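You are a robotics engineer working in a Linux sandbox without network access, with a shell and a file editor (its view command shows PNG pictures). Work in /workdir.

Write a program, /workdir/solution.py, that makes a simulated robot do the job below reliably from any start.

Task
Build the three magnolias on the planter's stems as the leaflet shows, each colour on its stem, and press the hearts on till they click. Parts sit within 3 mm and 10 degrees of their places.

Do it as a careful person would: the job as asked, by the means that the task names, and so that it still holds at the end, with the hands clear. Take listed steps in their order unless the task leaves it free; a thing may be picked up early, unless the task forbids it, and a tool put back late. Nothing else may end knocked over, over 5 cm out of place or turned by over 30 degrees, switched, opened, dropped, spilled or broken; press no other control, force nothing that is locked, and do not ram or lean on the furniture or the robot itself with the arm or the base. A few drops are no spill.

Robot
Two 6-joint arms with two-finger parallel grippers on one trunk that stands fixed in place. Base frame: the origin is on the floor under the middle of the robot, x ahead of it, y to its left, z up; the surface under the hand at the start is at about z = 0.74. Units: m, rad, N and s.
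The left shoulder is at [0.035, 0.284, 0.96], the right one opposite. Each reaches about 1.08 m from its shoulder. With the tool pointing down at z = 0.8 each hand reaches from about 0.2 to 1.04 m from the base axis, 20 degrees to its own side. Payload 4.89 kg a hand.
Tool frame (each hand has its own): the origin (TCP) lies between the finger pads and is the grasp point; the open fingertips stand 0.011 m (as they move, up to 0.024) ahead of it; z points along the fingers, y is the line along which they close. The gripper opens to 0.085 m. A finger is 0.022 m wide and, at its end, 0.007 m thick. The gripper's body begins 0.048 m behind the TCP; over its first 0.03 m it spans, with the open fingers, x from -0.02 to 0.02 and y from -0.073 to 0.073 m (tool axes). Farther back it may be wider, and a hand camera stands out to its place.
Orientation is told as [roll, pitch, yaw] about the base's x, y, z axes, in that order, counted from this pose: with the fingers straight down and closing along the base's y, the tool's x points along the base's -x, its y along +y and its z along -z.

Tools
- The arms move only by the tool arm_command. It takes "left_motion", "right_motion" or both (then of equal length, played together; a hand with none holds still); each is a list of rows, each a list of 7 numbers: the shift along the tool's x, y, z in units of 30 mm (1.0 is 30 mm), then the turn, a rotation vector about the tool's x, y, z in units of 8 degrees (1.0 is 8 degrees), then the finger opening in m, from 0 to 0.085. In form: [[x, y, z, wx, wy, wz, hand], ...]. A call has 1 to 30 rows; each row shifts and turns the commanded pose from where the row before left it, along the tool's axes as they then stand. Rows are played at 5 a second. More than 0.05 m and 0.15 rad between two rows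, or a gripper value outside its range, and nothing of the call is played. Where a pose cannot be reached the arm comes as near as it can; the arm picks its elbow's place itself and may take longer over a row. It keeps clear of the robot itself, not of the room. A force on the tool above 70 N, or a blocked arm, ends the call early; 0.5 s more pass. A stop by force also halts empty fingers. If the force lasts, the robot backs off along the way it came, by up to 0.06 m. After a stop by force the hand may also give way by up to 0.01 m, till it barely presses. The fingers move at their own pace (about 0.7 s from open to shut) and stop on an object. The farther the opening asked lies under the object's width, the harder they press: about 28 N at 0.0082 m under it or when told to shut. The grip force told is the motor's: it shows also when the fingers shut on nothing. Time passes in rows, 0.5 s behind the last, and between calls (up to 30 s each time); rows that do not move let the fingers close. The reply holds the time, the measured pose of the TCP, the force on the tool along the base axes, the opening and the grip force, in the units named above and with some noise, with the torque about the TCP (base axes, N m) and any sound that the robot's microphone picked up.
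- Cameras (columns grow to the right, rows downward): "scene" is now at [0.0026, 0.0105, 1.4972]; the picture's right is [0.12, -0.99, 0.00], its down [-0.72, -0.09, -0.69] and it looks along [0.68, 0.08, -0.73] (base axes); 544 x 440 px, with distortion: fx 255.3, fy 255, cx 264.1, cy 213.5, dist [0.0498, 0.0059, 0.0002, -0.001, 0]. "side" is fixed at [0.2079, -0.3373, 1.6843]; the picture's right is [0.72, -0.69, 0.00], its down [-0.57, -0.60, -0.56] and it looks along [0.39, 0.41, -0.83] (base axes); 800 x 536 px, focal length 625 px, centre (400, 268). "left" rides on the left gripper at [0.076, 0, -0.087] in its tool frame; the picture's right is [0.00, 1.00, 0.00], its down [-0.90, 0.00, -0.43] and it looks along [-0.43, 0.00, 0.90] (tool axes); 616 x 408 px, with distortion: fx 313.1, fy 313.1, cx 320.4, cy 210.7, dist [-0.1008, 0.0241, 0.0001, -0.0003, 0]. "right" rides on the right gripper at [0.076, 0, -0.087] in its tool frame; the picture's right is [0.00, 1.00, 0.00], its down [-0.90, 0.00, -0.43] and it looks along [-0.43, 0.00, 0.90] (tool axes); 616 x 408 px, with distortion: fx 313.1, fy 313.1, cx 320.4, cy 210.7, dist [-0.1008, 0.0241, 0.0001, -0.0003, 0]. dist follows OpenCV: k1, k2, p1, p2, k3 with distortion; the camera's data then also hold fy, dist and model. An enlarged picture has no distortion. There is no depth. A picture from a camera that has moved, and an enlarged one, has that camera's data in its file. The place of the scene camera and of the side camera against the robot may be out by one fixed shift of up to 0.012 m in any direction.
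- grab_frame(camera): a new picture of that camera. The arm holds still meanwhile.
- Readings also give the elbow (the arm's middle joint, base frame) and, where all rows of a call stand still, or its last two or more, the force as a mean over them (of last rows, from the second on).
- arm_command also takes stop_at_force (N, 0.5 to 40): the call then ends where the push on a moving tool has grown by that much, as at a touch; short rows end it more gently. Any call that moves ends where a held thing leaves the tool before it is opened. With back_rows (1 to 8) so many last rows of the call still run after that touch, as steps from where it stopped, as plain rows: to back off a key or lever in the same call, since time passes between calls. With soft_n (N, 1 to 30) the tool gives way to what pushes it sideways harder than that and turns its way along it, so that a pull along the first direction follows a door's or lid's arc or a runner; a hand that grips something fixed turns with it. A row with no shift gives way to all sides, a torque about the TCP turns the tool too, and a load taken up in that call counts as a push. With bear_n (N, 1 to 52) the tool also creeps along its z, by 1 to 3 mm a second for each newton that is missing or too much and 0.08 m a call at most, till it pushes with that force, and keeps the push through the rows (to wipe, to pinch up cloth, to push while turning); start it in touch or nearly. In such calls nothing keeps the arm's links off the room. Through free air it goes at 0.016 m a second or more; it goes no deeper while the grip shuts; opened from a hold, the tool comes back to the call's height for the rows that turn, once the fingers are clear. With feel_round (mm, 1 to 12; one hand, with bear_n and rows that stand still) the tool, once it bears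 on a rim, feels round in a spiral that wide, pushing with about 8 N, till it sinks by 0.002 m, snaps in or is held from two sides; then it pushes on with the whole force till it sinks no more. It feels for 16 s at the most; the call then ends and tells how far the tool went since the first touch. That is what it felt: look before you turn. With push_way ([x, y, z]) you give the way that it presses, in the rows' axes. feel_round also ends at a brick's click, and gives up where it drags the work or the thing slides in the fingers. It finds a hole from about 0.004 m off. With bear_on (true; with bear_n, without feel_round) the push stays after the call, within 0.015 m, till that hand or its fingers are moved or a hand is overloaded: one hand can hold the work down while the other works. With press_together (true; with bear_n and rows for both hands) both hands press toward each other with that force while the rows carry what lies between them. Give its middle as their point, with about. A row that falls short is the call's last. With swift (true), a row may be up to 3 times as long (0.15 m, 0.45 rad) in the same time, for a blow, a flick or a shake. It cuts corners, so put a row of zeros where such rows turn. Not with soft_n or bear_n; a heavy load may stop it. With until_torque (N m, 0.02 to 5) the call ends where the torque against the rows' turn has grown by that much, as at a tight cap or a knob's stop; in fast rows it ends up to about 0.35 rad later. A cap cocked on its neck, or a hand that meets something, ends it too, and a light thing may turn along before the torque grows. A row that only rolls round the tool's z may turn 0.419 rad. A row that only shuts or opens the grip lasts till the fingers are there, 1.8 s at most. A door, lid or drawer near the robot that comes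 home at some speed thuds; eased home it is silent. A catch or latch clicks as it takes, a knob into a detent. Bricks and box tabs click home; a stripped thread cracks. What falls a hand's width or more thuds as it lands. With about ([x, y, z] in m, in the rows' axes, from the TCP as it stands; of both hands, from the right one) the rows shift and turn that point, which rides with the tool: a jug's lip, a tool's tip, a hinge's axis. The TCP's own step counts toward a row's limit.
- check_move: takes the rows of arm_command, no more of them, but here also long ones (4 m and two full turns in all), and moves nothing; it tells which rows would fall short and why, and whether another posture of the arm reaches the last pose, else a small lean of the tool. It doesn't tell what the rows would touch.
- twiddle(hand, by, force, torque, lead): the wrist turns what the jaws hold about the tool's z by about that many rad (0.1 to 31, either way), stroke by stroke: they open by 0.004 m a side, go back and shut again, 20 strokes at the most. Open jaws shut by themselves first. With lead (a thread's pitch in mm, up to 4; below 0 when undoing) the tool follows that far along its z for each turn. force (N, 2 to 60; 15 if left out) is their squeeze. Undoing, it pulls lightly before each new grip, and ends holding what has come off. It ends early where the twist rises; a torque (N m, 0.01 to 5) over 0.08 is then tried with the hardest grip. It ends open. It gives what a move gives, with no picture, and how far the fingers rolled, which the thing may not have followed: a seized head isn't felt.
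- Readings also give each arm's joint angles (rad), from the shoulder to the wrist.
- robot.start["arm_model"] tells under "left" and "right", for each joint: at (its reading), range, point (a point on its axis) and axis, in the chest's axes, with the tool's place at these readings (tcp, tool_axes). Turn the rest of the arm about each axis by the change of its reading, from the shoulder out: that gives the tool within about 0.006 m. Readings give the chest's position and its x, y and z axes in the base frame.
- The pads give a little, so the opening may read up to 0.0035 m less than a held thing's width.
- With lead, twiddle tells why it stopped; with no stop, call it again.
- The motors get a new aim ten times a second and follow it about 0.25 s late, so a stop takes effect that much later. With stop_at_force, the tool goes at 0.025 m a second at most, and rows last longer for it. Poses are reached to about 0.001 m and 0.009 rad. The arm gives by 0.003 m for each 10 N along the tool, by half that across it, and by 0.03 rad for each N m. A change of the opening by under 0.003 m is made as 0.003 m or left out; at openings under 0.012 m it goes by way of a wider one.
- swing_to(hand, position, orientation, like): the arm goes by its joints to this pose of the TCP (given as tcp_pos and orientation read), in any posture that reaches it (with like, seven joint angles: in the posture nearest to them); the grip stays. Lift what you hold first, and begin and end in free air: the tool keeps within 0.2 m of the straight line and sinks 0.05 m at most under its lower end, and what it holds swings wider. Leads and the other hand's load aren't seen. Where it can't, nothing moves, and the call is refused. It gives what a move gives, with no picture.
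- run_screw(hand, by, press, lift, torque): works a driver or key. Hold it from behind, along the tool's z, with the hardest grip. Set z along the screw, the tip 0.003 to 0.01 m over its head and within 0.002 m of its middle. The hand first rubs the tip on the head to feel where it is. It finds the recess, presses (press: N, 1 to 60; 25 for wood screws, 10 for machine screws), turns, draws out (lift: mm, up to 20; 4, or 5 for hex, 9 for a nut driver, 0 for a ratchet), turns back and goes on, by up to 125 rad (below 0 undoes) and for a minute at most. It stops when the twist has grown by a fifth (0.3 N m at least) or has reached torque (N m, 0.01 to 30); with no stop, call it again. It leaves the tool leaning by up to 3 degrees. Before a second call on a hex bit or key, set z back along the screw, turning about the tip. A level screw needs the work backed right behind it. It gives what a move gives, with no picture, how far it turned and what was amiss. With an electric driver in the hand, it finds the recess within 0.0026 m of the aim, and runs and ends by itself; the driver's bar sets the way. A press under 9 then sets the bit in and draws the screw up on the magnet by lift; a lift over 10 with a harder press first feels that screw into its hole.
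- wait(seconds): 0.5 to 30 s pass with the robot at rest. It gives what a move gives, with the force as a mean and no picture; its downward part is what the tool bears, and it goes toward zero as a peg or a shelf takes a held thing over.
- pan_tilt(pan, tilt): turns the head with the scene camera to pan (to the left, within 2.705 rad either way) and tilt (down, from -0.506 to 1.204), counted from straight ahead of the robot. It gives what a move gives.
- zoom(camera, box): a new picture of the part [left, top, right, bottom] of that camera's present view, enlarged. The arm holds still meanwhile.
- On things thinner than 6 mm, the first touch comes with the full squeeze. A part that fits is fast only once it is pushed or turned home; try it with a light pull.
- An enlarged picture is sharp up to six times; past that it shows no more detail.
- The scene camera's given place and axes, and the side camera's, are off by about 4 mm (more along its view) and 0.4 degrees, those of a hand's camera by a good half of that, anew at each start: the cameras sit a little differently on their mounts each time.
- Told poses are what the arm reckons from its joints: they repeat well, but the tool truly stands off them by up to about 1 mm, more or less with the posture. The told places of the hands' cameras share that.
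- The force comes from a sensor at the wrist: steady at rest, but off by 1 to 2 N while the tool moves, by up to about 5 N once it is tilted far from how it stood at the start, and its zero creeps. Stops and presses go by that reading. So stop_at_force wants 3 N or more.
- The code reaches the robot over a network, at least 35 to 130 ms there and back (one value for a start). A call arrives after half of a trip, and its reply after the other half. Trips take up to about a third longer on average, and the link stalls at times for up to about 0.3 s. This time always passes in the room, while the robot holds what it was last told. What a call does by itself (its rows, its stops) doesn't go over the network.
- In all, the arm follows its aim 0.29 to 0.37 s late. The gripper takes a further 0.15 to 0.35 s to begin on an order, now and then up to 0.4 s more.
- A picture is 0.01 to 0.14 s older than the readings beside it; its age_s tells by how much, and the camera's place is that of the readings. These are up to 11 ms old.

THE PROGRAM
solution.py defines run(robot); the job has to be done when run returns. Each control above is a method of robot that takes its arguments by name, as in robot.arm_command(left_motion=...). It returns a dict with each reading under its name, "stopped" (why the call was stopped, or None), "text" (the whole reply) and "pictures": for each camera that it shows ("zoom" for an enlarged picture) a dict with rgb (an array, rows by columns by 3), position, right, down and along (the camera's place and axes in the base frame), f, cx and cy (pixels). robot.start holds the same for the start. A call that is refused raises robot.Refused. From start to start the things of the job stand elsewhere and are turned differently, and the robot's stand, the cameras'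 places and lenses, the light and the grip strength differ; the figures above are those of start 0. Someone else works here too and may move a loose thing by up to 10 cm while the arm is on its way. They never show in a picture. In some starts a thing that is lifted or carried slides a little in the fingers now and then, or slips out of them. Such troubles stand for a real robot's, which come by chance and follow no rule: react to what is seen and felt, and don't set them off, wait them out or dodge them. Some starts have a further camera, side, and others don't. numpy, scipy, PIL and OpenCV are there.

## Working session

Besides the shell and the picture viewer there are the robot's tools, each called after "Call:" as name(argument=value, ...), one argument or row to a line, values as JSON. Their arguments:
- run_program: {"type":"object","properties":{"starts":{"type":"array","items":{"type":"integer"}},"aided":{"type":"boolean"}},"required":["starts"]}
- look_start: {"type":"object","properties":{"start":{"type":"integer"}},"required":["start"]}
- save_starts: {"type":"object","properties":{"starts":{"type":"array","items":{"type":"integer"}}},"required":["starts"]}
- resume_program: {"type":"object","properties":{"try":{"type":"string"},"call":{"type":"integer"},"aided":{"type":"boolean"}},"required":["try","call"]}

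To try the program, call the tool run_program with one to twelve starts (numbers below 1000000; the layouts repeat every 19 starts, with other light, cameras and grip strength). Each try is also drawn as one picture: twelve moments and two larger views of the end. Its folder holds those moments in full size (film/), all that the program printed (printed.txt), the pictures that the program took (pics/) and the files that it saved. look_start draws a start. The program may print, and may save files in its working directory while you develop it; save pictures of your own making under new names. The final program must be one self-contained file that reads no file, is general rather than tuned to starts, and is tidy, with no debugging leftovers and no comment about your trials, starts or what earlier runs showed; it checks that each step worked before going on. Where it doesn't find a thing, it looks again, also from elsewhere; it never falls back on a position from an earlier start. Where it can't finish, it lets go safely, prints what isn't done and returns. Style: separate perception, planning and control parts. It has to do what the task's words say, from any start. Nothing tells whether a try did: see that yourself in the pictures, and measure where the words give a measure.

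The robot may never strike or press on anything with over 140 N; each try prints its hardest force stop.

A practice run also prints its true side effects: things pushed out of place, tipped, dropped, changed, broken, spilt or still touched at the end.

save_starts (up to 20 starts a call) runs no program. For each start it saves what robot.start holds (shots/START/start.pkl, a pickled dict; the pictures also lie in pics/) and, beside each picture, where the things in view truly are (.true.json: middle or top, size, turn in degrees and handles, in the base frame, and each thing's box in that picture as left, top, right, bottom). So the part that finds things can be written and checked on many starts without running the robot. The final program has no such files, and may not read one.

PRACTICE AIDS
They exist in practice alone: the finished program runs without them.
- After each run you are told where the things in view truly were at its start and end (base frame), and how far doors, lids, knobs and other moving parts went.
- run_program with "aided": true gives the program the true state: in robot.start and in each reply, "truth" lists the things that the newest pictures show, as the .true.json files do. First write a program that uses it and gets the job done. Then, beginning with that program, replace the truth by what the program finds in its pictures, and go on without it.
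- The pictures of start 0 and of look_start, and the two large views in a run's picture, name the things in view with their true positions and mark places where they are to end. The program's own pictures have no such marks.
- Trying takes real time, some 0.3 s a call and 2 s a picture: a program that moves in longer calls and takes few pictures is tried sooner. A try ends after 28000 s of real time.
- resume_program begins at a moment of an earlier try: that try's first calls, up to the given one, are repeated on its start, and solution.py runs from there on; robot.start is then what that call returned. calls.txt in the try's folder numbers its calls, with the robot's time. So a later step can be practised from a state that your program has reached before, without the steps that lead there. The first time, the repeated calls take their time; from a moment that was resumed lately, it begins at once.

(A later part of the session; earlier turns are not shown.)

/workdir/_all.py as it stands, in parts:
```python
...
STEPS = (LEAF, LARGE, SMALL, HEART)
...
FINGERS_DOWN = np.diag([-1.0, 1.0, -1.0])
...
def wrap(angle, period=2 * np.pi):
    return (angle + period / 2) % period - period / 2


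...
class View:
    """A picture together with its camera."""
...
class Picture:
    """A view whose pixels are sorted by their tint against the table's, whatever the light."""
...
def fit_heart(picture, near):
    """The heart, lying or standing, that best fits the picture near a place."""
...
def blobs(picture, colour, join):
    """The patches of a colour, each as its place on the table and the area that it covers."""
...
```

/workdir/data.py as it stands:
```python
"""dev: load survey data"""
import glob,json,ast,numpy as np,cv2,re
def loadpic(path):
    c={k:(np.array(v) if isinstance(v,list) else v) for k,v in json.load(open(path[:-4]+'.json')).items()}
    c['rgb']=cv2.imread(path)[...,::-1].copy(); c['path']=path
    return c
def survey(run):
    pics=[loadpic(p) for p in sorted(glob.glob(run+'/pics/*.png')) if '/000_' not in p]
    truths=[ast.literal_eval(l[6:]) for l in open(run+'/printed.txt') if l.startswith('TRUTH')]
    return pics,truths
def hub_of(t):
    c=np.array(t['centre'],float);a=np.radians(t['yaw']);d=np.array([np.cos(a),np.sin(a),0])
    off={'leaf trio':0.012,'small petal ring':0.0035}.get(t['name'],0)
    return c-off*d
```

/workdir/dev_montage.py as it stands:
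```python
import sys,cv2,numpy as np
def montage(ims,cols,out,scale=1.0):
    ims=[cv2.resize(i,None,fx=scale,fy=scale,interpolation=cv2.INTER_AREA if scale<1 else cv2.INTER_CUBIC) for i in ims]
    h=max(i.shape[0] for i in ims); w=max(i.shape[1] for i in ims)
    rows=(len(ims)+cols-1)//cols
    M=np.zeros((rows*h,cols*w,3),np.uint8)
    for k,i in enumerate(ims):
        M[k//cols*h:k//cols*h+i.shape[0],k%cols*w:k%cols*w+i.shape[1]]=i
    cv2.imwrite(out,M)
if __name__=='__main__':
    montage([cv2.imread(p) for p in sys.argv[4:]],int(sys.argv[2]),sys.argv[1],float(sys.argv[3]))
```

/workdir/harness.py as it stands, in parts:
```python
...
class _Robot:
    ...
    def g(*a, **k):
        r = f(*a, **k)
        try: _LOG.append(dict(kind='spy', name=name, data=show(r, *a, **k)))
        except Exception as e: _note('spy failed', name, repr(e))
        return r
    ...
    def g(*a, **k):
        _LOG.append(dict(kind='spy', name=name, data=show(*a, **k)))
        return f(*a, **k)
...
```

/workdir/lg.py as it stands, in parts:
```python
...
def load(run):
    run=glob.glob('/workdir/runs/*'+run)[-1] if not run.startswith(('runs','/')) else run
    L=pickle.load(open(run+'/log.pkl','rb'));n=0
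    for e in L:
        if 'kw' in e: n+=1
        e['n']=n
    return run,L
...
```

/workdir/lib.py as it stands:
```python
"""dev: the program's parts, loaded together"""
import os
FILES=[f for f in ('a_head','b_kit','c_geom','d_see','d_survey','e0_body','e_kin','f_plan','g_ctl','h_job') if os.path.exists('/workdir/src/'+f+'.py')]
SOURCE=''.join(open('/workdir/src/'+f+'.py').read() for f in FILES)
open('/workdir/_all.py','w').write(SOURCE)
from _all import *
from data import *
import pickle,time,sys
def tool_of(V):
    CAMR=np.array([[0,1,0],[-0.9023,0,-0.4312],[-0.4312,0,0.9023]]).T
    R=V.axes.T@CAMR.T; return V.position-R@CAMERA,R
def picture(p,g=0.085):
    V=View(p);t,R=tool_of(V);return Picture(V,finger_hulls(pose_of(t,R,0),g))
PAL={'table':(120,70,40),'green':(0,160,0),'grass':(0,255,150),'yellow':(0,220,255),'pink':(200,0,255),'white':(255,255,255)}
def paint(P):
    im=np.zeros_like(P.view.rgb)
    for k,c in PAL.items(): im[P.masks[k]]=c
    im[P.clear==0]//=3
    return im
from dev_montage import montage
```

```bash
cd /workdir; python lg.py 011_start35 385 418 | cut -c1-260; python lg.py 011_start35 0 418 | grep -B14 -A3 "met no seat" | cut -c1-220 | head -60
```

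```text
385 t=0 g.look_at.shot
     *look_at ok=False kind=heart colour=heart foot=[ 0.5483 -0.1014  0.74  ] axes=z[0. 0. 1.]x150 match=0.8945
     *carry_out arm=left stem=0 to=[0.7123 0.2823 0.876 ] pick=[ 0.5483 -0.1014  0.7693  0.     -0.     -0.6474] put=[ 0.7123  0.2823  0.9053  0.     -0.     -0.5295] kind=heart colour=heart foot=[ 0.5483 -0.1014  0.74  ] axes=z[0. 0. 1.]x150 match=0.8945
386 t=599 move_alone.travel.play l14 [0.7247, 0.3039, 0.9539] F[-0.7, 0.1, 0.5] g0.0852
387 t=0 carry_out.measure_pin.close_up
388 t=601 move_alone.travel.play l3 [0.6997, 0.261, 0.9542] F[-0.6, 0.9, 0.6] g0.0852
389 t=0 carry_out.measure_pin.close_up
     *locate_hub place=[0.7129 0.2817 0.876 ] edges=2.483 guess=[0.7123 0.2823 0.876 ]
     *locate_pin place=[0.7125 0.2828 0.884 ] edges=2.046 guess=[0.7129 0.2817 0.884 ]
     *locate_hub place=[0.7127 0.2816 0.876 ] edges=2.462 guess=[0.7123 0.2823 0.876 ]
     *locate_pin place=[0.7121 0.2822 0.884 ] edges=1.878 guess=[0.7127 0.2816 0.884 ]
     *meeting_point tip=[0.7132 0.282  0.8817] miss=4.39e-05
390 t=604 move_alone.travel.play l14 [0.5486, -0.1019, 0.8208] F[-0.8, 0.7, -0.1] g0.0852
391 t=0 g.look_at.shot
392 t=606 move_alone.travel.play l5 [0.5489, -0.1014, 0.9713] F[-1.1, 0.7, 0.2] g0.0852
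393 t=0 g.look_at.shot
     *look_at ok=False kind=heart colour=heart foot=[ 0.5484 -0.1018  0.74  ] axes=z[0. 0. 1.]x150 match=0.8945
     *carry_out arm=left stem=0 to=[0.7132 0.282  0.876 ] pick=[ 0.5484 -0.1018  0.7693  0.     -0.     -0.6478] put=[ 0.7132  0.282   0.9053  0.     -0.     -0.53  ] kind=heart colour=heart foot=[ 0.5484 -0.1018  0.74  ] axes=z[0. 0. 1.]x150 match=0.8945
394 t=611 move_alone.travel.play l14 [0.7259, 0.3039, 0.9533] F[-0.8, 0.4, 0.7] g0.0852
395 t=0 carry_out.measure_pin.close_up
396 t=612 move_alone.travel.play l3 [0.7, 0.2599, 0.9542] F[-0.7, 0.5, 0.6] g0.0852
397 t=0 carry_out.measure_pin.close_up
     *locate_hub place=[0.7127 0.2815 0.876 ] edges=2.475 guess=[0.7132 0.282  0.876 ]
     *locate_pin place=[0.7123 0.2826 0.884 ] edges=2.05 guess=[0.7127 0.2815 0.884 ]
     *locate_hub place=[0.7127 0.2816 0.876 ] edges=2.473 guess=[0.7132 0.282  0.876 ]
     *locate_pin place=[0.712  0.2823 0.884 ] edges=1.916 guess=[0.7127 0.2816 0.884 ]
     *meeting_point tip=[0.7127 0.2821 0.8825] miss=2.974e-05
398 t=616 move_alone.travel.play l14 [0.5495, -0.1022, 0.8212] F[-0.2, 0.7, 0.5] g0.0852
399 t=0 g.look_at.shot
400 t=618 move_alone.travel.play l5 [0.5488, -0.1021, 0.9711] F[-0.3, 0.8, 0.4] g0.0852
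401 t=0 g.look_at.shot
     *look_at ok=False kind=heart colour=heart foot=[ 0.5482 -0.1016  0.74  ] axes=z[0. 0. 1.]x150 match=0.8945
     *carry_out arm=left stem=0 to=[0.7127 0.2821 0.876 ] pick=[ 0.5482 -0.1016  0.7693  0.     -0.     -0.6477] put=[ 0.7127  0.2821  0.9053  0.     -0.     -0.5298] kind=heart colour=heart foot=[ 0.5482 -0.1016  0.74  ] axes=z[0. 0. 1.]x150 match=0.8945
402 t=622 move_alone.travel.play l14 [0.7258, 0.3044, 0.9536] F[-1.1, 1.2, 0.4] g0.0852
403 t=0 carry_out.measure_pin.close_up
404 t=623 move_alone.travel.play l3 [0.7003, 0.2602, 0.9539] F[-0.4, 0.7, -0.1] g0.0852
405 t=0 carry_out.measure_pin.close_up
     *locate_hub place=[0.7128 0.2809 0.876 ] edges=2.47 guess=[0.7127 0.2821 0.876 ]
     *locate_pin place=[0.7123 0.2821 0.884 ] edges=2.025 guess=[0.7128 0.2809 0.884 ]
     *locate_hub place=[0.7131 0.2816 0.876 ] edges=2.477 guess=[0.7127 0.2821 0.876 ]
     *locate_pin place=[0.7124 0.2821 0.884 ] edges=1.918 guess=[0.7131 0.2816 0.884 ]
     *meeting_point tip=[0.7122 0.2822 0.8844] miss=2.008e-05
406 t=627 move_alone.travel.play l14 [0.5487, -0.1017, 0.8208] F[-0.4, 0.6, 0.7] g0.0852
407 t=0 g.look_at.shot
408 t=629 move_alone.travel.play l5 [0.5489, -0.1014, 0.9717] F[0.0, 0.6, 0.3] g0.0852
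409 t=0 g.look_at.shot
     *look_at ok=False kind=heart colour=heart foot=[ 0.5482 -0.1017  0.74  ] axes=z[0. 0. 1.]x150 match=0.8945
     *carry_out arm=left stem=0 to=[0.7122 0.2822 0.876 ] pick=[ 0.5482 -0.1017  0.7693  0.     -0.     -0.6476] put=[ 0.7122  0.2822  0.9053  0.     -0.     -0.5297] kind=heart colour=heart foot=[ 0.5482 -0.1017  0.74  ] axes=z[0. 0. 1.]x150 match=0.8945
410 t=633 move_alone.travel.play l14 [0.7252, 0.304, 0.9536] F[-0.7, 0.7, 0.1] g0.0852
411 t=0 carry_out.measure_pin.close_up
412 t=635 move_alone.travel.play l3 [0.7002, 0.2605, 0.9538] F[-0.5, 0.4, 0.0] g0.0852
413 t=0 carry_out.measure_pin.close_up
     *locate_hub place=[0.7128 0.2814 0.876 ] edges=2.471 guess=[0.7122 0.2822 0.876 ]
     *locate_pin place=[0.7123 0.2825 0.884 ] edges=2.067 guess=[0.7128 0.2814 0.884 ]
     *locate_hub place=[0.7127 0.2816 0.876 ] edges=2.473 guess=[0.7122 0.2822 0.876 ]
     *locate_pin place=[0.7121 0.2822 0.884 ] edges=1.879 guess=[0.7127 0.2816 0.884 ]
     *meeting_point tip=[0.7127 0.2821 0.8827] miss=4.21e-05
414 t=638 move_alone.travel.play l14 [0.5485, -0.1019, 0.8211] F[-0.8, 1.1, -0.2] g0.0852
415 t=0 g.look_at.shot
416 t=640 move_alone.travel.play l5 [0.5479, -0.1017, 0.9707] F[-0.5, 0.9, 0.0] g0.0852
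417 t=0 g.look_at.shot
     *look_at ok=False kind=heart colour=heart foot=[ 0.5482 -0.1014  0.74  ] axes=z[0. 0. 1.]x150 match=0.8945
418 t=645 move_alone.travel.play l17 [0.4501, 0.57, 1.1] F[-0.9, 0.2, 0.3] g0.0852
     *locate_hub place=[ 0.6786 -0.0673  0.752 ] edges=2.043 guess=[ 0.6781 -0.0666  0.752 ]
     *look_at ok=True kind=leaf trio colour=green foot=[ 0.6786 -0.0673  0.74  ] axes=z[0. 0. 1.]x33 match=0.9448
63 t=101 move_alone.travel.play l2 [0.6783, -0.0676, 0.8141] F[-0.4, 0.2, 0.1] g0.0212
64 t=104 grasp.lower.play l12 [0.6782, -0.0671, 0.7697] F[0.0, 0.0, 0.2] g0.0212
65 t=105 grasp.set_fingers.play l2 [0.6782, -0.0671, 0.7697] F[-0.2, 0.0, 0.0] g0.0140
66 t=107 grasp.rise.play l4 [0.6784, -0.0672, 0.8146] F[-0.7, 0.1, -0.1] g0.0140
     *grasp foot=[-0.0004 -0.      0.0297] axes=z[ 0.  0. -1.]x83
67 t=112 move_alone.travel.play l22 [0.7263, 0.1576, 1.0045] F[-0.5, 0.3, 0.4] g0.0140
68 t=0 carry_out.mount.close_up
69 t=114 mount.lower.play l5 [0.7268, 0.1575, 0.9879] F[-0.3, -0.3, 0.2] g0.0140
70 t=116 lower_foot.lower.play l9 [0.7273, 0.1578, 0.9805] F[0.2, 1.6, 2.0] g0.0140
71 t=117 lower_foot.lower.play l15 [0.7272, 0.158, 0.9803] F[0.6, 0.7, 0.0] g0.0140 STOP:stopped in row 2 (left hand): the force on the tool changed by as much
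72 t=118 lower_foot.lower.play l15 [0.7273, 0.1581, 0.965] F[0.2, 0.6, 0.2] g0.0140 STOP:stopped in row 5 (left hand): the force on the tool changed by as much
73 t=122 lower_foot.lower.play l12 [0.7272, 0.1584, 0.9397] F[1.6, 3.4, 7.6] g0.0140
     *recover text=the leaf trio met no seat
74 t=123 recover.rise.play l5 [0.7266, 0.1575, 0.9993] F[-0.3, -0.1, 0.0] g0.0140
75 t=127 move_alone.travel.play l14 [0.5395, 0.0508, 0.8151] F[-0.1, 0.3, -0.3] g0.0140
76 t=130 set_down.lower.play l15 [0.5399, 0.0509, 0.7697] F[-0.1, -0.3, 0.2] g0.0140 STOP:stopped in row 15 (left hand): the force on the tool changed by as muc
--
88 t=145 grasp.lower.play l12 [0.54, 0.0506, 0.7693] F[0.1, -0.2, 0.0] g0.0212
89 t=146 grasp.set_fingers.play l2 [0.54, 0.0506, 0.7692] F[-0.2, 0.1, -0.1] g0.0144
90 t=147 grasp.rise.play l4 [0.54, 0.0505, 0.8142] F[-0.3, 0.1, -0.3] g0.0144
     *grasp foot=[-0.0002  0.      0.0292] axes=z[-0. -0. -1.]x72
91 t=151 move_alone.travel.play l14 [0.7266, 0.1573, 1.0033] F[-0.3, 0.6, -0.1] g0.0144
92 t=0 carry_out.mount.close_up
93 t=153 mount.lower.play l5 [0.7264, 0.1577, 0.9874] F[0.0, 0.1, 0.1] g0.0144
94 t=153 mount.trim.play l1 [0.7276, 0.1578, 0.9874] F[-0.3, 0.1, 0.5] g0.0144
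95 t=154 mount.trim.play l1 [0.7265, 0.1575, 0.9873] F[-0.2, 0.2, 0.4] g0.0144
96 t=155 mount.trim.play l1 [0.7265, 0.1575, 0.9872] F[-0.4, 0.1, 0.6] g0.0144
97 t=158 lower_foot.lower.play l9 [0.7277, 0.1581, 0.9796] F[0.7, 2.1, 2.8] g0.0144
98 t=158 lower_foot.lower.play l15 [0.7279, 0.1582, 0.9787] F[0.0, 0.6, 0.1] g0.0144 STOP:stopped in row 2 (left hand): the force on the tool changed by as much
99 t=160 lower_foot.lower.play l15 [0.7278, 0.1582, 0.9674] F[-0.1, 0.4, -0.6] g0.0144 STOP:stopped in row 5 (left hand): the force on the tool changed by as much
100 t=163 lower_foot.lower.play l13 [0.7276, 0.1581, 0.939] F[1.4, 4.1, 7.8] g0.0144
     *recover text=the leaf trio met no seat
101 t=165 recover.rise.play l5 [0.7266, 0.157, 0.999] F[-0.5, 0.5, -0.6] g0.0144
102 t=168 move_alone.travel.play l12 [0.5399, 0.0508, 0.8151] F[-0.5, 0.2, 0.1] g0.0144
103 t=172 set_down.lower.play l15 [0.5398, 0.0505, 0.7691] F[-0.2, 0.0, 1.0] g0.0144 STOP:stopped in row 15 (left hand): the force on the tool changed by as muc
--
     *locate_hub place=[0.5394 0.0502 0.752 ] edges=2.071 guess=[0.5383 0.0505 0.752 ]
     *look_at ok=True kind=leaf trio colour=green foot=[0.5394 0.0502 0.74  ] axes=z[0. 0. 1.]x89 match=0.9448
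114 t=183 move_alone.travel.play l2 [0.5396, 0.0497, 0.8139] F[-0.3, 0.5, 0.2] g0.0208
115 t=186 grasp.lower.play l12 [0.5394, 0.05, 0.7689] F[-0.3, 0.1, 0.1] g0.0208
116 t=188 grasp.set_fingers.play l2 [0.5394, 0.05, 0.769] F[-0.2, -0.3, 0.7] g0.0148
117 t=189 grasp.rise.play l4 [0.5394, 0.05, 0.8142] F[-0.8, 0.2, -0.2] g0.0148
     *grasp foot=[0.0001 0.     0.029 ] axes=z[ 0.  0. -1.]x53
118 t=192 move_alone.travel.play l12 [0.7268, 0.158, 1.003] F[-0.2, 0.5, -0.2] g0.0148
119 t=0 carry_out.mount.close_up
120 t=194 mount.lower.play l5 [0.7268, 0.1577, 0.9875] F[-0.2, 0.1, 0.6] g0.0148
121 t=196 lower_foot.lower.play l9 [0.7277, 0.1581, 0.98] F[0.9, 1.1, 2.2] g0.0148
122 t=198 lower_foot.lower.play l15 [0.7277, 0.1584, 0.9797] F[0.7, 0.5, 0.6] g0.0148 STOP:stopped in row 2 (left hand): the force on the tool changed by as much
123 t=199 lower_foot.lower.play l15 [0.7276, 0.1581, 0.979] F[0.9, 0.7, 0.1] g0.0148 STOP:stopped in row 3 (left hand): the force on the tool changed by as much
124 t=202 lower_foot.lower.play l15 [0.7274, 0.1584, 0.9391] F[2.5, 0.9, 6.4] g0.0148
     *recover text=the leaf trio met no seat
125 t=204 recover.rise.play l5 [0.7268, 0.158, 0.9994] F[-0.5, 0.5, -0.2] g0.0148
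126 t=207 move_alone.travel.play l12 [0.5399, 0.0503, 0.8158] F[-0.2, 0.4, 0.2] g0.0148
127 t=211 set_down.lower.play l15 [0.5399, 0.0503, 0.7688] F[-0.6, -0.3, 0.8] g0.0148 STOP:stopped in row 15 (left hand): the force on the tool changed by as muc
```

```bash
cd /workdir && cat >> lg.py <<'EOF'
def attach(run,L):
    """give each picture-taking call its file"""
    fs=sorted(f for f in glob.glob(run+'/pics/*.png') if '/000_' not in f)
    es=[e for e in L if e['kind'] in('zoom','grab_frame')]
    fs.sort(key=lambda f:int(f.split('/')[-1].split('_')[0]))
    assert len(fs)==len(es),(len(fs),len(es))
    for e,f in zip(es,fs): e['file']=f
    return {e['n']:e for e in es}
EOF
cat > pm.py <<'EOF'
"""dev: montage of pictures by call number: pm.py RUN cols scale n n n (suffix p = painted masks)"""
from lib import *
from lg import load,attach
ims=[]
run=None
for a in sys.argv[3:]:
    if 'start' in a: run,L=load(a);P=attach(run,L);continue
    p=loadpic(P[int(a.rstrip('p'))]['file'])
    if a.endswith('p'):
        pic=picture(p) if 'zoom' not in p['path'] else Picture(View(p),[])
        im=paint(pic); im[pic.masks['dome']]=(0,120,0); im[pic.masks['cup']]=(0,140,255)
    else: im=p['rgb'][...,::-1]
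    ims.append(cv2.putText(cv2.resize(np.ascontiguousarray(im),(616,408)),a,(5,20),0,0.7,(0,0,255),2))
montage(ims,int(sys.argv[1]),'v/a.png',float(sys.argv[2]))
EOF
python lg.py 011_start33 0 418 | grep -B12 -A6 "recover" | cut -c1-200 | head -64; python lg.py 011_start37 0 518 | grep -B10 "recover" | cut -c1-200 | head -24; python pm.py 3 1 011_start35 391 391p 393
```

```text
     *meeting_point tip=[0.8878 0.0833 0.9523] miss=8.671e-05
144 t=245 move_alone.travel.play l12 [0.7578, 0.3533, 0.8215] F[1.0, -0.1, -0.5] g0.0847
145 t=0 g.look_at.shot
146 t=0 g.look_at.close_up
     *locate_hub place=[0.7714 0.3523 0.752 ] edges=1.603 guess=[0.7702 0.352  0.752 ]
     *look_at ok=True kind=large petal ring colour=white foot=[0.7714 0.3523 0.74  ] axes=z[0. 0. 1.]x48 match=0.8999
147 t=247 move_alone.travel.play l2 [0.7707, 0.3526, 0.8155] F[0.0, 0.8, -0.6] g0.0207
148 t=250 grasp.lower.play l12 [0.7706, 0.3525, 0.7709] F[0.0, 0.0, 0.2] g0.0207
149 t=252 grasp.set_fingers.play l2 [0.7706, 0.3525, 0.7709] F[-0.1, -0.3, 0.2] g0.0148
150 t=253 grasp.rise.play l4 [0.7708, 0.3528, 0.8155] F[-0.1, 0.7, -1.2] g0.0148
     *grasp foot=[ 0.0024 -0.      0.0308] axes=z[-0.1   0.   -0.99]x131
151 t=254 move_alone.travel.play l14 [0.743, 0.2756, 0.8902] F[0.0, 0.7, -1.1] g0.0000 STOP:stopped in row 3 (left hand): the held thing left the tool; the comman
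     *recover text=the left arm was stopped: stopped in row 3 (left hand): the held thing left the tool; the commanded pose is now the measured one
152 t=255 recover.rise.play l2 [0.7427, 0.2754, 0.9103] F[0.0, 0.6, -1.1] g0.0000
153 t=258 move_alone.travel.play l12 [0.4493, 0.5689, 1.1004] F[0.8, 0.3, -0.7] g0.0000
154 t=261 move_alone.travel.play r10 [0.5202, -0.1805, 1.0988] F[-0.1, -0.3, -0.1] g0.0851
155 t=0 look_round.survey.shot
156 t=263 move_alone.travel.play r7 [0.79, -0.1812, 1.0992] F[-0.3, 0.0, 0.1] g0.0851
157 t=0 look_round.survey.shot
158 t=267 move_alone.travel.play r13 [0.4514, -0.5711, 1.0985] F[-0.1, 0.6, -0.1] g0.0851
--
178 t=296 move_alone.travel.play r7 [0.7908, -0.1802, 1.0985] F[-0.5, 0.1, 0.1] g0.0851
179 t=0 look_round.survey.shot
180 t=300 move_alone.travel.play r13 [0.4515, -0.5704, 1.0985] F[0.1, -0.1, 0.0] g0.0851
181 t=301 move_alone.travel.play l3 [0.5198, 0.5199, 1.0992] F[0.0, 0.3, -1.0] g0.0851
182 t=0 look_round.survey.shot
183 t=303 move_alone.travel.play l8 [0.7895, 0.5205, 1.0992] F[0.3, 0.7, -1.2] g0.0851
184 t=0 look_round.survey.shot
185 t=306 move_alone.travel.play l9 [0.7909, 0.1798, 1.1] F[0.7, 0.7, -0.6] g0.0851
186 t=0 look_round.survey.shot
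187 t=308 move_alone.travel.play l8 [0.5201, 0.1796, 1.0998] F[0.4, 0.0, -0.8] g0.0851
188 t=0 look_round.survey.shot
     *take_stock planter=[ 0.882   0.0362 -1.6436] leaflet=[ 1.063   0.0156 -1.5555] parts=list8
     *recover text=the pin of the white flower's stem was not made out
     *carry_out arm=left stem=1 to=[0.882  0.0362 0.922 ] pick=[ 0.7613  0.3335  0.771  -0.0374 -0.1705 -0.2157] put=[ 0.8803  0.0364  0.953  -0.0199 -0.1734 -0.114 ] kind=large petal ring colour=whit
189 t=316 move_alone.travel.play l10 [0.8731, 0.0632, 1.0226] F[-0.5, 0.5, 0.0] g0.0851
190 t=0 carry_out.measure_pin.close_up
191 t=317 move_alone.travel.play l3 [0.8674, 0.0135, 1.0229] F[-0.4, 0.5, -0.6] g0.0851
192 t=0 carry_out.measure_pin.close_up
     *locate_hub place=[0.8832 0.0408 0.922 ] edges=0.0937 guess=[0.882  0.0362 0.922 ]
--
200 t=329 move_alone.travel.play r7 [0.7915, -0.181, 1.0985] F[-0.4, -0.2, 0.1] g0.0851
201 t=0 look_round.survey.shot
202 t=333 move_alone.travel.play r13 [0.4507, -0.5705, 1.0981] F[0.2, 0.4, 0.4] g0.0851
203 t=334 move_alone.travel.play l3 [0.5194, 0.5197, 1.0987] F[0.2, 0.6, -1.1] g0.0851
204 t=0 look_round.survey.shot
205 t=336 move_alone.travel.play l8 [0.7895, 0.5203, 1.0992] F[-0.4, 0.3, -0.5] g0.0851
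206 t=0 look_round.survey.shot
207 t=339 move_alone.travel.play l9 [0.7906, 0.18, 1.0996] F[0.0, 1.0, -0.6] g0.0851
208 t=0 look_round.survey.shot
209 t=341 move_alone.travel.play l8 [0.5204, 0.1794, 1.0987] F[0.0, 0.6, -0.9] g0.0851
210 t=0 look_round.survey.shot
     *take_stock planter=[ 0.8828  0.0425 -1.6441] leaflet=[ 1.0628  0.015  -1.5555] parts=list8
     *recover text=the pin of the white flower's stem was not made out
     *carry_out arm=left stem=1 to=[0.8828 0.0425 0.922 ] pick=[ 0.7615  0.3335  0.771  -0.035  -0.171  -0.2018] put=[ 0.8811  0.0426  0.953  -0.0187 -0.1735 -0.1071] kind=large petal ring colour=whit
211 t=349 move_alone.travel.play l10 [0.8737, 0.0697, 1.0221] F[-0.9, 0.4, -0.8] g0.0851
212 t=0 carry_out.measure_pin.close_up
213 t=350 move_alone.travel.play l3 [0.8687, 0.019, 1.0225] F[-0.4, 0.9, -0.4] g0.0851
214 t=0 carry_out.measure_pin.close_up
     *locate_hub place=[0.888  0.0475 0.922 ] edges=0.2148 guess=[0.8828 0.0425 0.922 ]
--
222 t=362 move_alone.travel.play r7 [0.7905, -0.1809, 1.0989] F[-0.3, 0.3, 0.1] g0.0851
223 t=0 look_round.survey.shot
224 t=366 move_alone.travel.play r13 [0.4516, -0.571, 1.099] F[0.0, 0.0, 0.0] g0.0851
300 t=470 move_alone.travel.play r13 [0.4509, -0.5702, 1.0992] F[0.0, 0.8, 0.2] g0.0850
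301 t=471 move_alone.travel.play l3 [0.5202, 0.5199, 1.0993] F[1.1, 0.3, 0.1] g0.0850
302 t=0 look_round.survey.shot
303 t=474 move_alone.travel.play l7 [0.7894, 0.5194, 1.0999] F[-0.4, 0.4, -0.5] g0.0850
304 t=0 look_round.survey.shot
305 t=476 move_alone.travel.play l9 [0.7898, 0.1794, 1.1003] F[-0.3, 0.2, -0.4] g0.0850
306 t=0 look_round.survey.shot
307 t=479 move_alone.travel.play l7 [0.5192, 0.18, 1.0994] F[-0.1, 0.3, -0.4] g0.0850
308 t=0 look_round.survey.shot
     *take_stock planter=[ 0.6827  0.181  -1.5715] leaflet=[ 0.8227  0.2804 -1.6253] parts=list3
     *recover text=the pin of the pink flower's stem was not made out
--
322 t=499 move_alone.travel.play r13 [0.4512, -0.5705, 1.1] F[0.3, 0.3, -0.1] g0.0850
323 t=500 move_alone.travel.play l3 [0.5204, 0.5199, 1.1005] F[-0.7, 0.0, -0.5] g0.0850
324 t=0 look_round.survey.shot
325 t=503 move_alone.travel.play l7 [0.7901, 0.52, 1.0997] F[-0.4, 0.2, -0.3] g0.0850
326 t=0 look_round.survey.shot
327 t=505 move_alone.travel.play l9 [0.7897, 0.18, 1.0998] F[0.2, 0.4, -0.4] g0.0850
328 t=0 look_round.survey.shot
329 t=507 move_alone.travel.play l7 [0.5196, 0.1798, 1.0994] F[0.4, 0.1, -0.3] g0.0850
330 t=0 look_round.survey.shot
     *take_stock planter=[ 0.6827  0.1803 -1.5737] leaflet=[ 0.8227  0.2796 -1.6253] parts=list3
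     *recover text=the pin of the pink flower's stem was not made out
--
```

View /workdir/v/a.png

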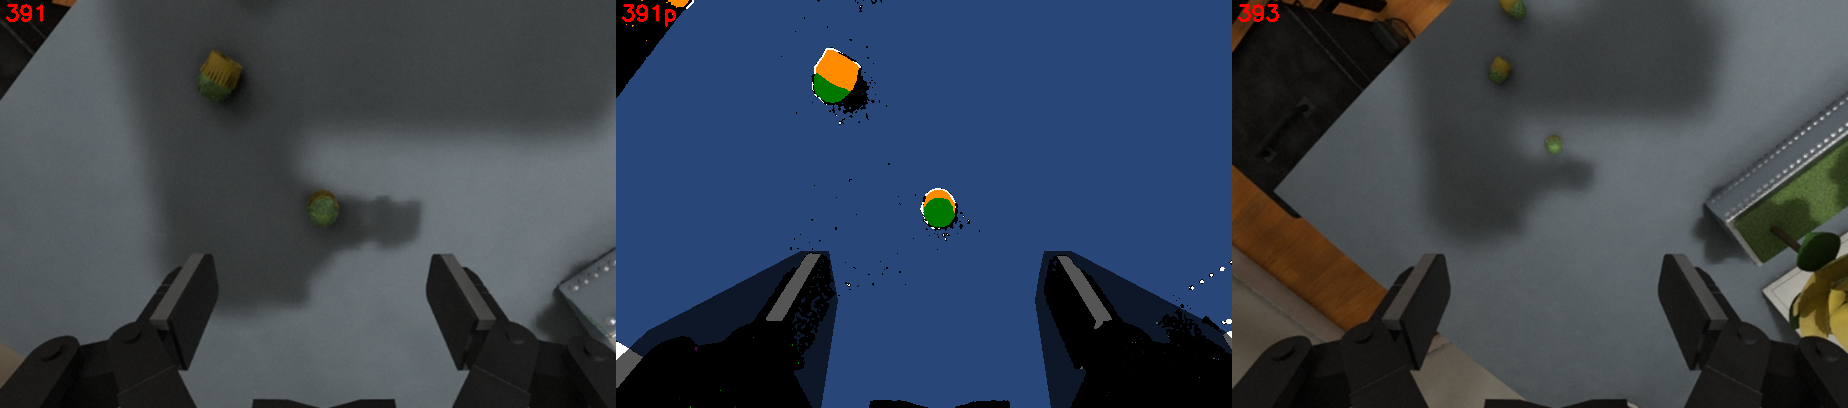

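```bash
cd /workdir && cat > t9.py <<'EOF'
from lib import *
from lg import load,attach
run,L=load('011_start35');P=attach(run,L)
pic=picture(loadpic(P[391]['file']))
for place,area in blobs(pic,'heart',1):
    f=fit_heart(pic,place);print(place,area,f.upright,f.middle,f.match)
EOF
python t9.py; python lg.py 011_start37 270 296 | cut -c1-200; python pm.py 3 1 011_start33 186 186p 188p 011_start37 306 306p 308p
```

```text
[ 0.394  -0.1319  0.75  ] 1.8123741338657046e-05 True [ 0.3884 -0.1377  0.751 ] 0.037159551176850956
[ 0.463  -0.0979  0.75  ] 0.0003642018296864628 False [ 0.4639 -0.0991  0.7481] 0.7775828420570778
[ 0.5479 -0.1     0.75  ] 0.00029373278049759803 True [ 0.5488 -0.0998  0.751 ] 0.7180418038595938
270 t=422 grasp.lower.play r12 [0.4738, 0.0841, 0.7683] F[0.8, -0.3, 0.7] g0.0246
271 t=423 grasp.set_fingers.play r2 [0.4738, 0.0841, 0.7683] F[0.1, -0.4, 0.2] g0.0160
272 t=425 grasp.rise.play r4 [0.4739, 0.0842, 0.8125] F[0.6, 0.2, -0.4] g0.0160
     *grasp foot=[-0.0063  0.0001  0.0306] axes=z[ 0.79 -0.   -0.62]x-0
273 t=430 move_alone.travel.play r24 [0.5003, 0.0826, 0.8099] F[-0.4, 0.9, 0.3] g0.0160
274 t=434 set_down.lower.play r15 [0.5003, 0.0822, 0.7651] F[-0.1, 1.0, 1.4] g0.0156 STOP:stopped in row 14 (right hand): the force on the tool changed by as mu
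275 t=434 let_go.rise.play r1 [0.5002, 0.0822, 0.7652] F[-0.6, 0.9, 0.8] g0.0156
276 t=436 let_go.set_fingers.play r2 [0.5001, 0.0822, 0.7652] F[-0.2, 1.0, 0.6] g0.0250
277 t=437 let_go.rise.play r4 [0.5003, 0.0821, 0.8105] F[-0.2, 1.0, -0.1] g0.0250
     *carry_out arm=left stem=0 to=[0.6821 0.3223 0.876 ] pick=[ 0.49    0.1     0.7693  0.     -0.     -0.4653] put=[ 0.6821  0.3223  0.9053  0.     -0.      0.5818] kind=heart colour=heart foot=[0.4
278 t=441 move_alone.travel.play r17 [0.4506, -0.5702, 1.0999] F[-0.3, 0.7, 0.1] g0.0250
279 t=444 move_alone.travel.play l9 [0.6685, 0.3426, 0.9545] F[-0.4, 0.4, 0.0] g0.0850
280 t=0 carry_out.measure_pin.close_up
281 t=445 move_alone.travel.play l3 [0.6967, 0.3011, 0.9546] F[0.6, 0.6, 0.0] g0.0850
282 t=0 carry_out.measure_pin.close_up
     *locate_hub place=[0.6829 0.3225 0.876 ] edges=2.704 guess=[0.6821 0.3223 0.876 ]
     *locate_pin place=[0.6844 0.3226 0.884 ] edges=1.883 guess=[0.6829 0.3225 0.884 ]
     *locate_hub place=[0.6829 0.3225 0.876 ] edges=2.681 guess=[0.6821 0.3223 0.876 ]
     *locate_pin place=[0.6842 0.3233 0.884 ] edges=1.809 guess=[0.6829 0.3225 0.884 ]
     *meeting_point tip=[0.6834 0.3224 0.886 ] miss=0.0001039
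283 t=449 move_alone.travel.play l14 [0.4906, 0.0996, 0.8221] F[0.0, 0.2, 0.0] g0.0850
284 t=0 g.look_at.shot
285 t=451 move_alone.travel.play l5 [0.4905, 0.0997, 0.9721] F[0.4, 0.5, -1.0] g0.0850
286 t=0 g.look_at.shot
     *look_at ok=False kind=heart colour=heart foot=[0.4895 0.101  0.74  ] axes=z[0. 0. 1.]x120 match=0.9096
     *carry_out arm=left stem=0 to=[0.6834 0.3224 0.876 ] pick=[ 0.4895  0.101   0.7693  0.     -0.     -0.4652] put=[ 0.6834  0.3224  0.9053  0.     -0.      0.5819] kind=heart colour=heart foot=[0.4
287 t=455 move_alone.travel.play l13 [0.6702, 0.3434, 0.9542] F[-0.5, 0.7, 0.0] g0.0850
288 t=0 carry_out.measure_pin.close_up
289 t=456 move_alone.travel.play l3 [0.6971, 0.3012, 0.9548] F[-0.6, 0.1, 0.2] g0.0850
290 t=0 carry_out.measure_pin.close_up
     *locate_hub place=[0.6829 0.3223 0.876 ] edges=2.662 guess=[0.6834 0.3224 0.876 ]
     *locate_pin place=[0.6844 0.3225 0.884 ] edges=1.874 guess=[0.6829 0.3223 0.884 ]
     *locate_hub place=[0.6828 0.3224 0.876 ] edges=2.679 guess=[0.6834 0.3224 0.876 ]
     *locate_pin place=[0.683  0.3219 0.884 ] edges=2.05 guess=[0.6828 0.3224 0.884 ]
     *meeting_point tip=[0.6832 0.3219 0.885 ] miss=0.0006775
291 t=458 move_alone.travel.play l3 [0.6701, 0.3429, 0.9543] F[-0.2, -0.3, -0.4] g0.0850
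292 t=0 carry_out.measure_pin.close_up
293 t=459 move_alone.travel.play l3 [0.6977, 0.3014, 0.9543] F[0.0, 0.1, -0.5] g0.0850
294 t=0 carry_out.measure_pin.close_up
     *locate_hub place=[0.6829 0.3223 0.876 ] edges=2.666 guess=[0.6834 0.3224 0.876 ]
     *locate_pin place=[0.6844 0.3225 0.884 ] edges=1.858 guess=[0.6829 0.3223 0.884 ]
     *locate_hub place=[0.683  0.3224 0.876 ] edges=2.655 guess=[0.6834 0.3224 0.876 ]
     *locate_pin place=[0.6831 0.3219 0.884 ] edges=2.067 guess=[0.683  0.3224 0.884 ]
     *meeting_point tip=[0.6834 0.3219 0.8849] miss=0.0006339
295 t=462 move_alone.travel.play l10 [0.4498, 0.5692, 1.0989] F[-0.2, -0.1, -0.8] g0.0850
296 t=465 move_alone.travel.play r10 [0.5204, -0.1809, 1.0997] F[-0.2, 0.3, 0.3] g0.0850
```

View /workdir/v/a.png

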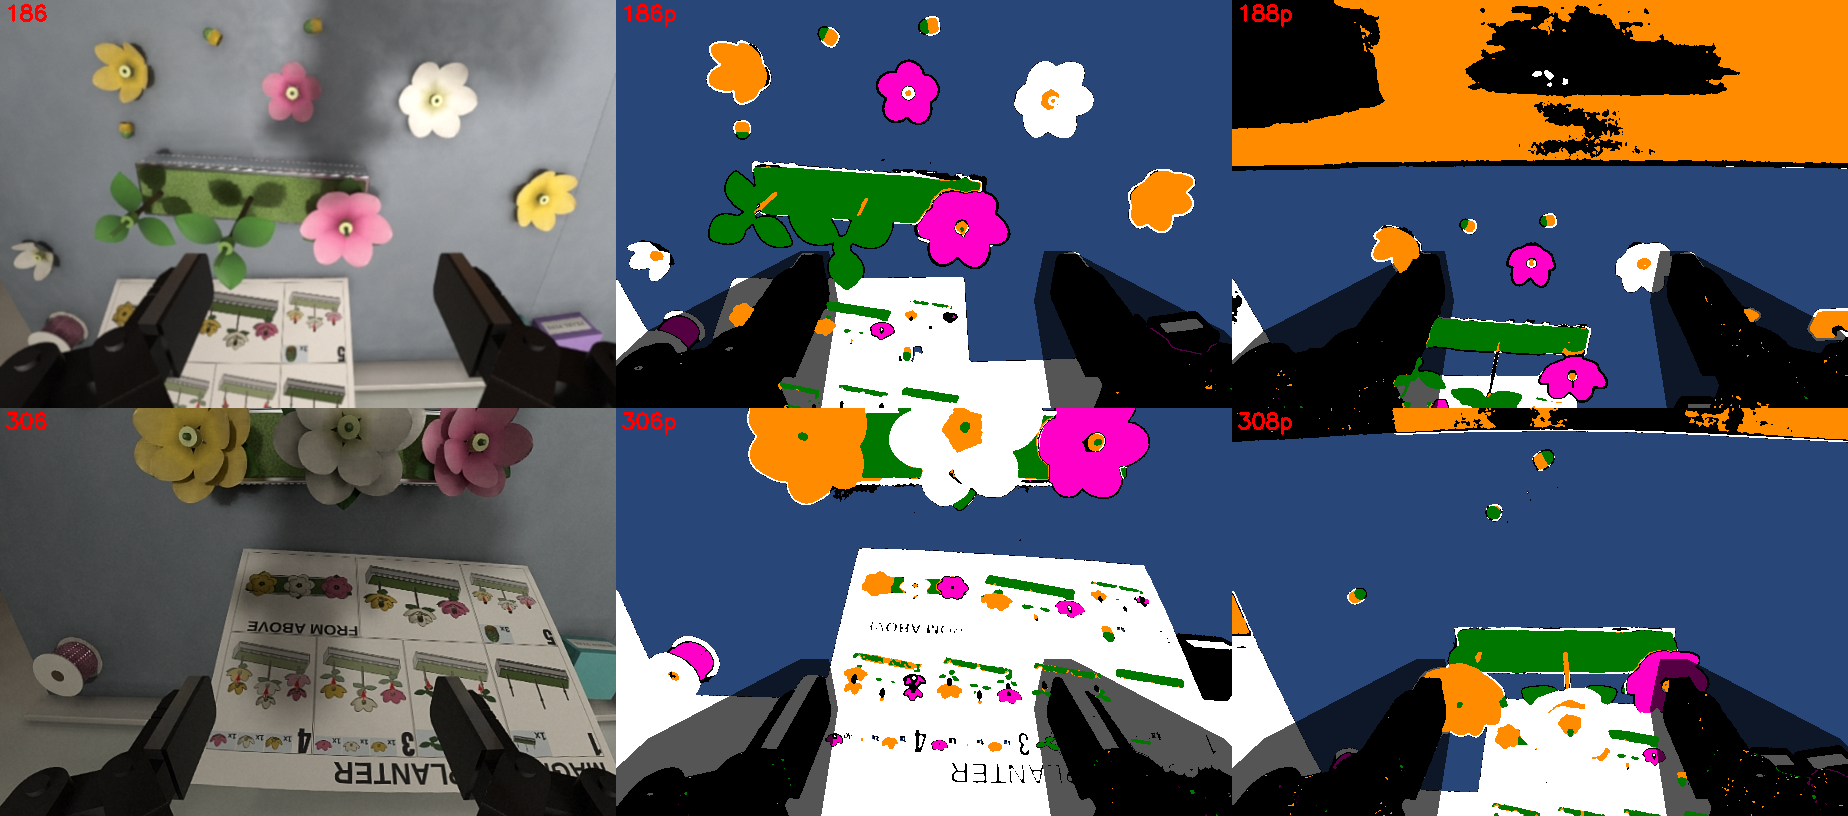

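```bash
cd /workdir && cat > inhand.py <<'EOF'
"""dev: true in-hand error at each mount"""
from lib import *
from lg import load,attach
import glob
np.set_printoptions(precision=1,suppress=True)
def events(run):
    run,L=load(run);P=attach(run,L);errs={}
    for i,e in enumerate(L):
        if e['kind']=='arm_command': last=e; arm='left' if 'left_motion' in e['kw'] else 'right'
        if e.get('name')=='camera_error' and e['data']['misfit']<4e-4: errs[arm]=errs.get(arm,0)+e['data']['error']
        if e.get('name')=='grasp': g=e['data']; picked=last
        if e.get('name')=='carry_out': co=e['data']
        if e['kind']=='zoom' and 'mount' in e['stack'] and last['reply'][arm+'_finger_gap']<0.02:
            R=Rotation.from_euler('xyz',last['reply'][arm+'_orientation']).as_matrix()@FINGERS_DOWN
            tcp=np.array(last['reply'][arm+'_tcp_pos'])
            foot=tcp+R@g['foot'];axes=R@g['axes']
            kind=[k for k in STEPS if k.name==co['kind']][0]
            T=e['reply']['truth']
            t=min((t for t in T if t['name'].endswith(kind.name)),key=lambda t:np.linalg.norm(np.array(t['centre'])-foot))
            d=(hub_of(t)-foot-axes[:,2]*kind.height/2)
            dy=np.degrees(wrap(np.radians(t['yaw'])-np.arctan2(axes[1,0],axes[0,0]),2*np.pi/kind.petals)) if kind.petals else 0
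            yield dict(n=e['n'],arm=arm,kind=kind,colour=co['colour'],d=d@R*1e3,dyaw=dy,tilt=t['tilt'],file=e['file'],R=R,tcp=tcp,foot=foot,axes=axes,err=errs.get(arm,np.zeros(3)),gap=last['reply'][arm+'_finger_gap'],gap0=picked['reply'][arm+'_finger_gap'],pitch=np.degrees(np.arccos(-R[2,2])))
if __name__=='__main__':
  for run in sorted(sum((glob.glob('/workdir/runs/'+a) for a in sys.argv[1:]),[])):
    print(run[-11:],end=': ')
    for v in events(run):
        big=np.linalg.norm(v['d'])>2.2 or abs(v['dyaw'])>2.5 or v['tilt']>1
        print('\n    %d %s %s d%s yaw%.0f tilt%s gap %.4f>%.4f'%(v['n'],v['arm'],v['kind'].name[:5],v['d'],v['dyaw'],v['tilt'],v['gap0'],v['gap']) if big else '.',end='')
    print()
EOF
python inhand.py '010*' '011*'; python lg.py 011_start34 0 500 | grep -B7 -A2 "recover text=the[r ][ef]" | cut -c1-330
```

```text
/010_start0: ............
    346 right small d[-2.3  1.8  0.1] yaw-1 tilt0 gap 0.0139>0.0139
011_start32: .........
011_start33: ....
011_start34: .......
    237 left small d[ 1.9 -1.2 -0.5] yaw-1 tilt0 gap 0.0147>0.0147..
011_start35: ............
011_start36: ......
    196 left large d[-0.6  0.8 -0.1] yaw-3 tilt0 gap 0.0149>0.0144.....
011_start37: .........
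     *locate_hub place=[0.683  0.4219 0.752 ] edges=2.709 guess=[0.6824 0.4202 0.752 ]
     *look_at ok=True kind=leaf trio colour=green foot=[0.683  0.4219 0.74  ] axes=z[0. 0. 1.]x52 match=0.9433
87 t=139 move_alone.travel.play l2 [0.6814, 0.4196, 0.816] F[0.4, 0.0, -0.5] g0.0211
88 t=142 grasp.lower.play l12 [0.6817, 0.4199, 0.7706] F[0.2, 0.5, -0.3] g0.0211
89 t=143 grasp.set_fingers.play l2 [0.6817, 0.4199, 0.7706] F[0.3, 0.3, -0.3] g0.0147
90 t=145 grasp.rise.play l4 [0.6822, 0.4199, 0.8156] F[0.5, -0.1, -1.1] g0.0147
     *grasp foot=[0.0051 0.     0.0303] axes=z[-0.24 -0.   -0.97]x-170
     *recover text=there is no free way for the left arm
91 t=146 recover.rise.play l2 [0.6823, 0.4199, 0.8354] F[1.0, 0.4, -1.2] g0.0147
92 t=151 move_alone.travel.play l18 [0.7183, -0.1488, 0.8152] F[0.4, 1.2, -0.5] g0.0147
--
328 t=0 g.look_at.shot
329 t=0 g.look_at.close_up
     *look_at ok=True kind=heart colour=heart foot=[0.6467 0.1072 0.7481] axes=z[ 0.36 -0.93  0.  ]x-69 match=0.8933
330 t=537 move_alone.travel.play l9 [0.6563, 0.0818, 0.8116] F[-0.4, -1.1, -2.4] g0.0235
331 t=540 grasp.lower.play l12 [0.6568, 0.082, 0.767] F[-0.3, -1.7, -2.1] g0.0235
332 t=542 grasp.set_fingers.play l2 [0.6568, 0.082, 0.767] F[0.1, -1.7, -1.4] g0.0000
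333 t=543 grasp.set_fingers.play l2 [0.6568, 0.082, 0.767] F[0.2, -1.9, -1.8] g0.0240
     *recover text=the fingers did not get hold of the heart
334 t=544 recover.rise.play l2 [0.6569, 0.0823, 0.7869] F[-0.1, -1.5, -2.5] g0.0240
     *carry_out arm=left stem=None to=[0.64 0.1  0.74] pick=[ 0.6573  0.0799  0.7649  0.8459  0.3289 -1.1999] put=[ 0.6254  0.1084  0.7693 -0.3316 -0.5744 -0.5236] kind=heart colour=heart foot=[0.6467 0.1072 0.7481] axes=z[ 0.36 -0.93  0.  ]x-69 match=0.8933
--
364 t=0 g.look_at.shot
365 t=0 g.look_at.close_up
     *look_at ok=True kind=heart colour=heart foot=[0.6267 0.1296 0.7481] axes=z[ 0.4  -0.91  0.  ]x-66 match=0.8933
366 t=607 move_alone.travel.play l8 [0.6376, 0.1049, 0.8121] F[0.0, -1.8, -2.3] g0.0240
367 t=610 grasp.lower.play l12 [0.6381, 0.1059, 0.7669] F[-0.1, -1.6, -2.7] g0.0240
368 t=612 grasp.set_fingers.play l2 [0.6381, 0.1061, 0.7667] F[0.4, -1.6, -1.8] g0.0000
369 t=613 grasp.set_fingers.play l2 [0.6381, 0.1061, 0.7668] F[0.3, -1.4, -2.2] g0.0240
     *recover text=the fingers did not get hold of the heart
370 t=614 recover.rise.play l2 [0.6379, 0.106, 0.7873] F[0.1, -1.8, -2.1] g0.0240
     *carry_out arm=left stem=None to=[0.63 0.12 0.74] pick=[ 0.6373  0.1055  0.7663  0.7182  0.3179 -1.1541] put=[ 0.6143  0.1291  0.7663 -0.3927 -0.6802 -0.5236] kind=heart colour=heart foot=[0.6267 0.1296 0.7481] axes=z[ 0.4  -0.91  0.  ]x-66 match=0.8933
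```

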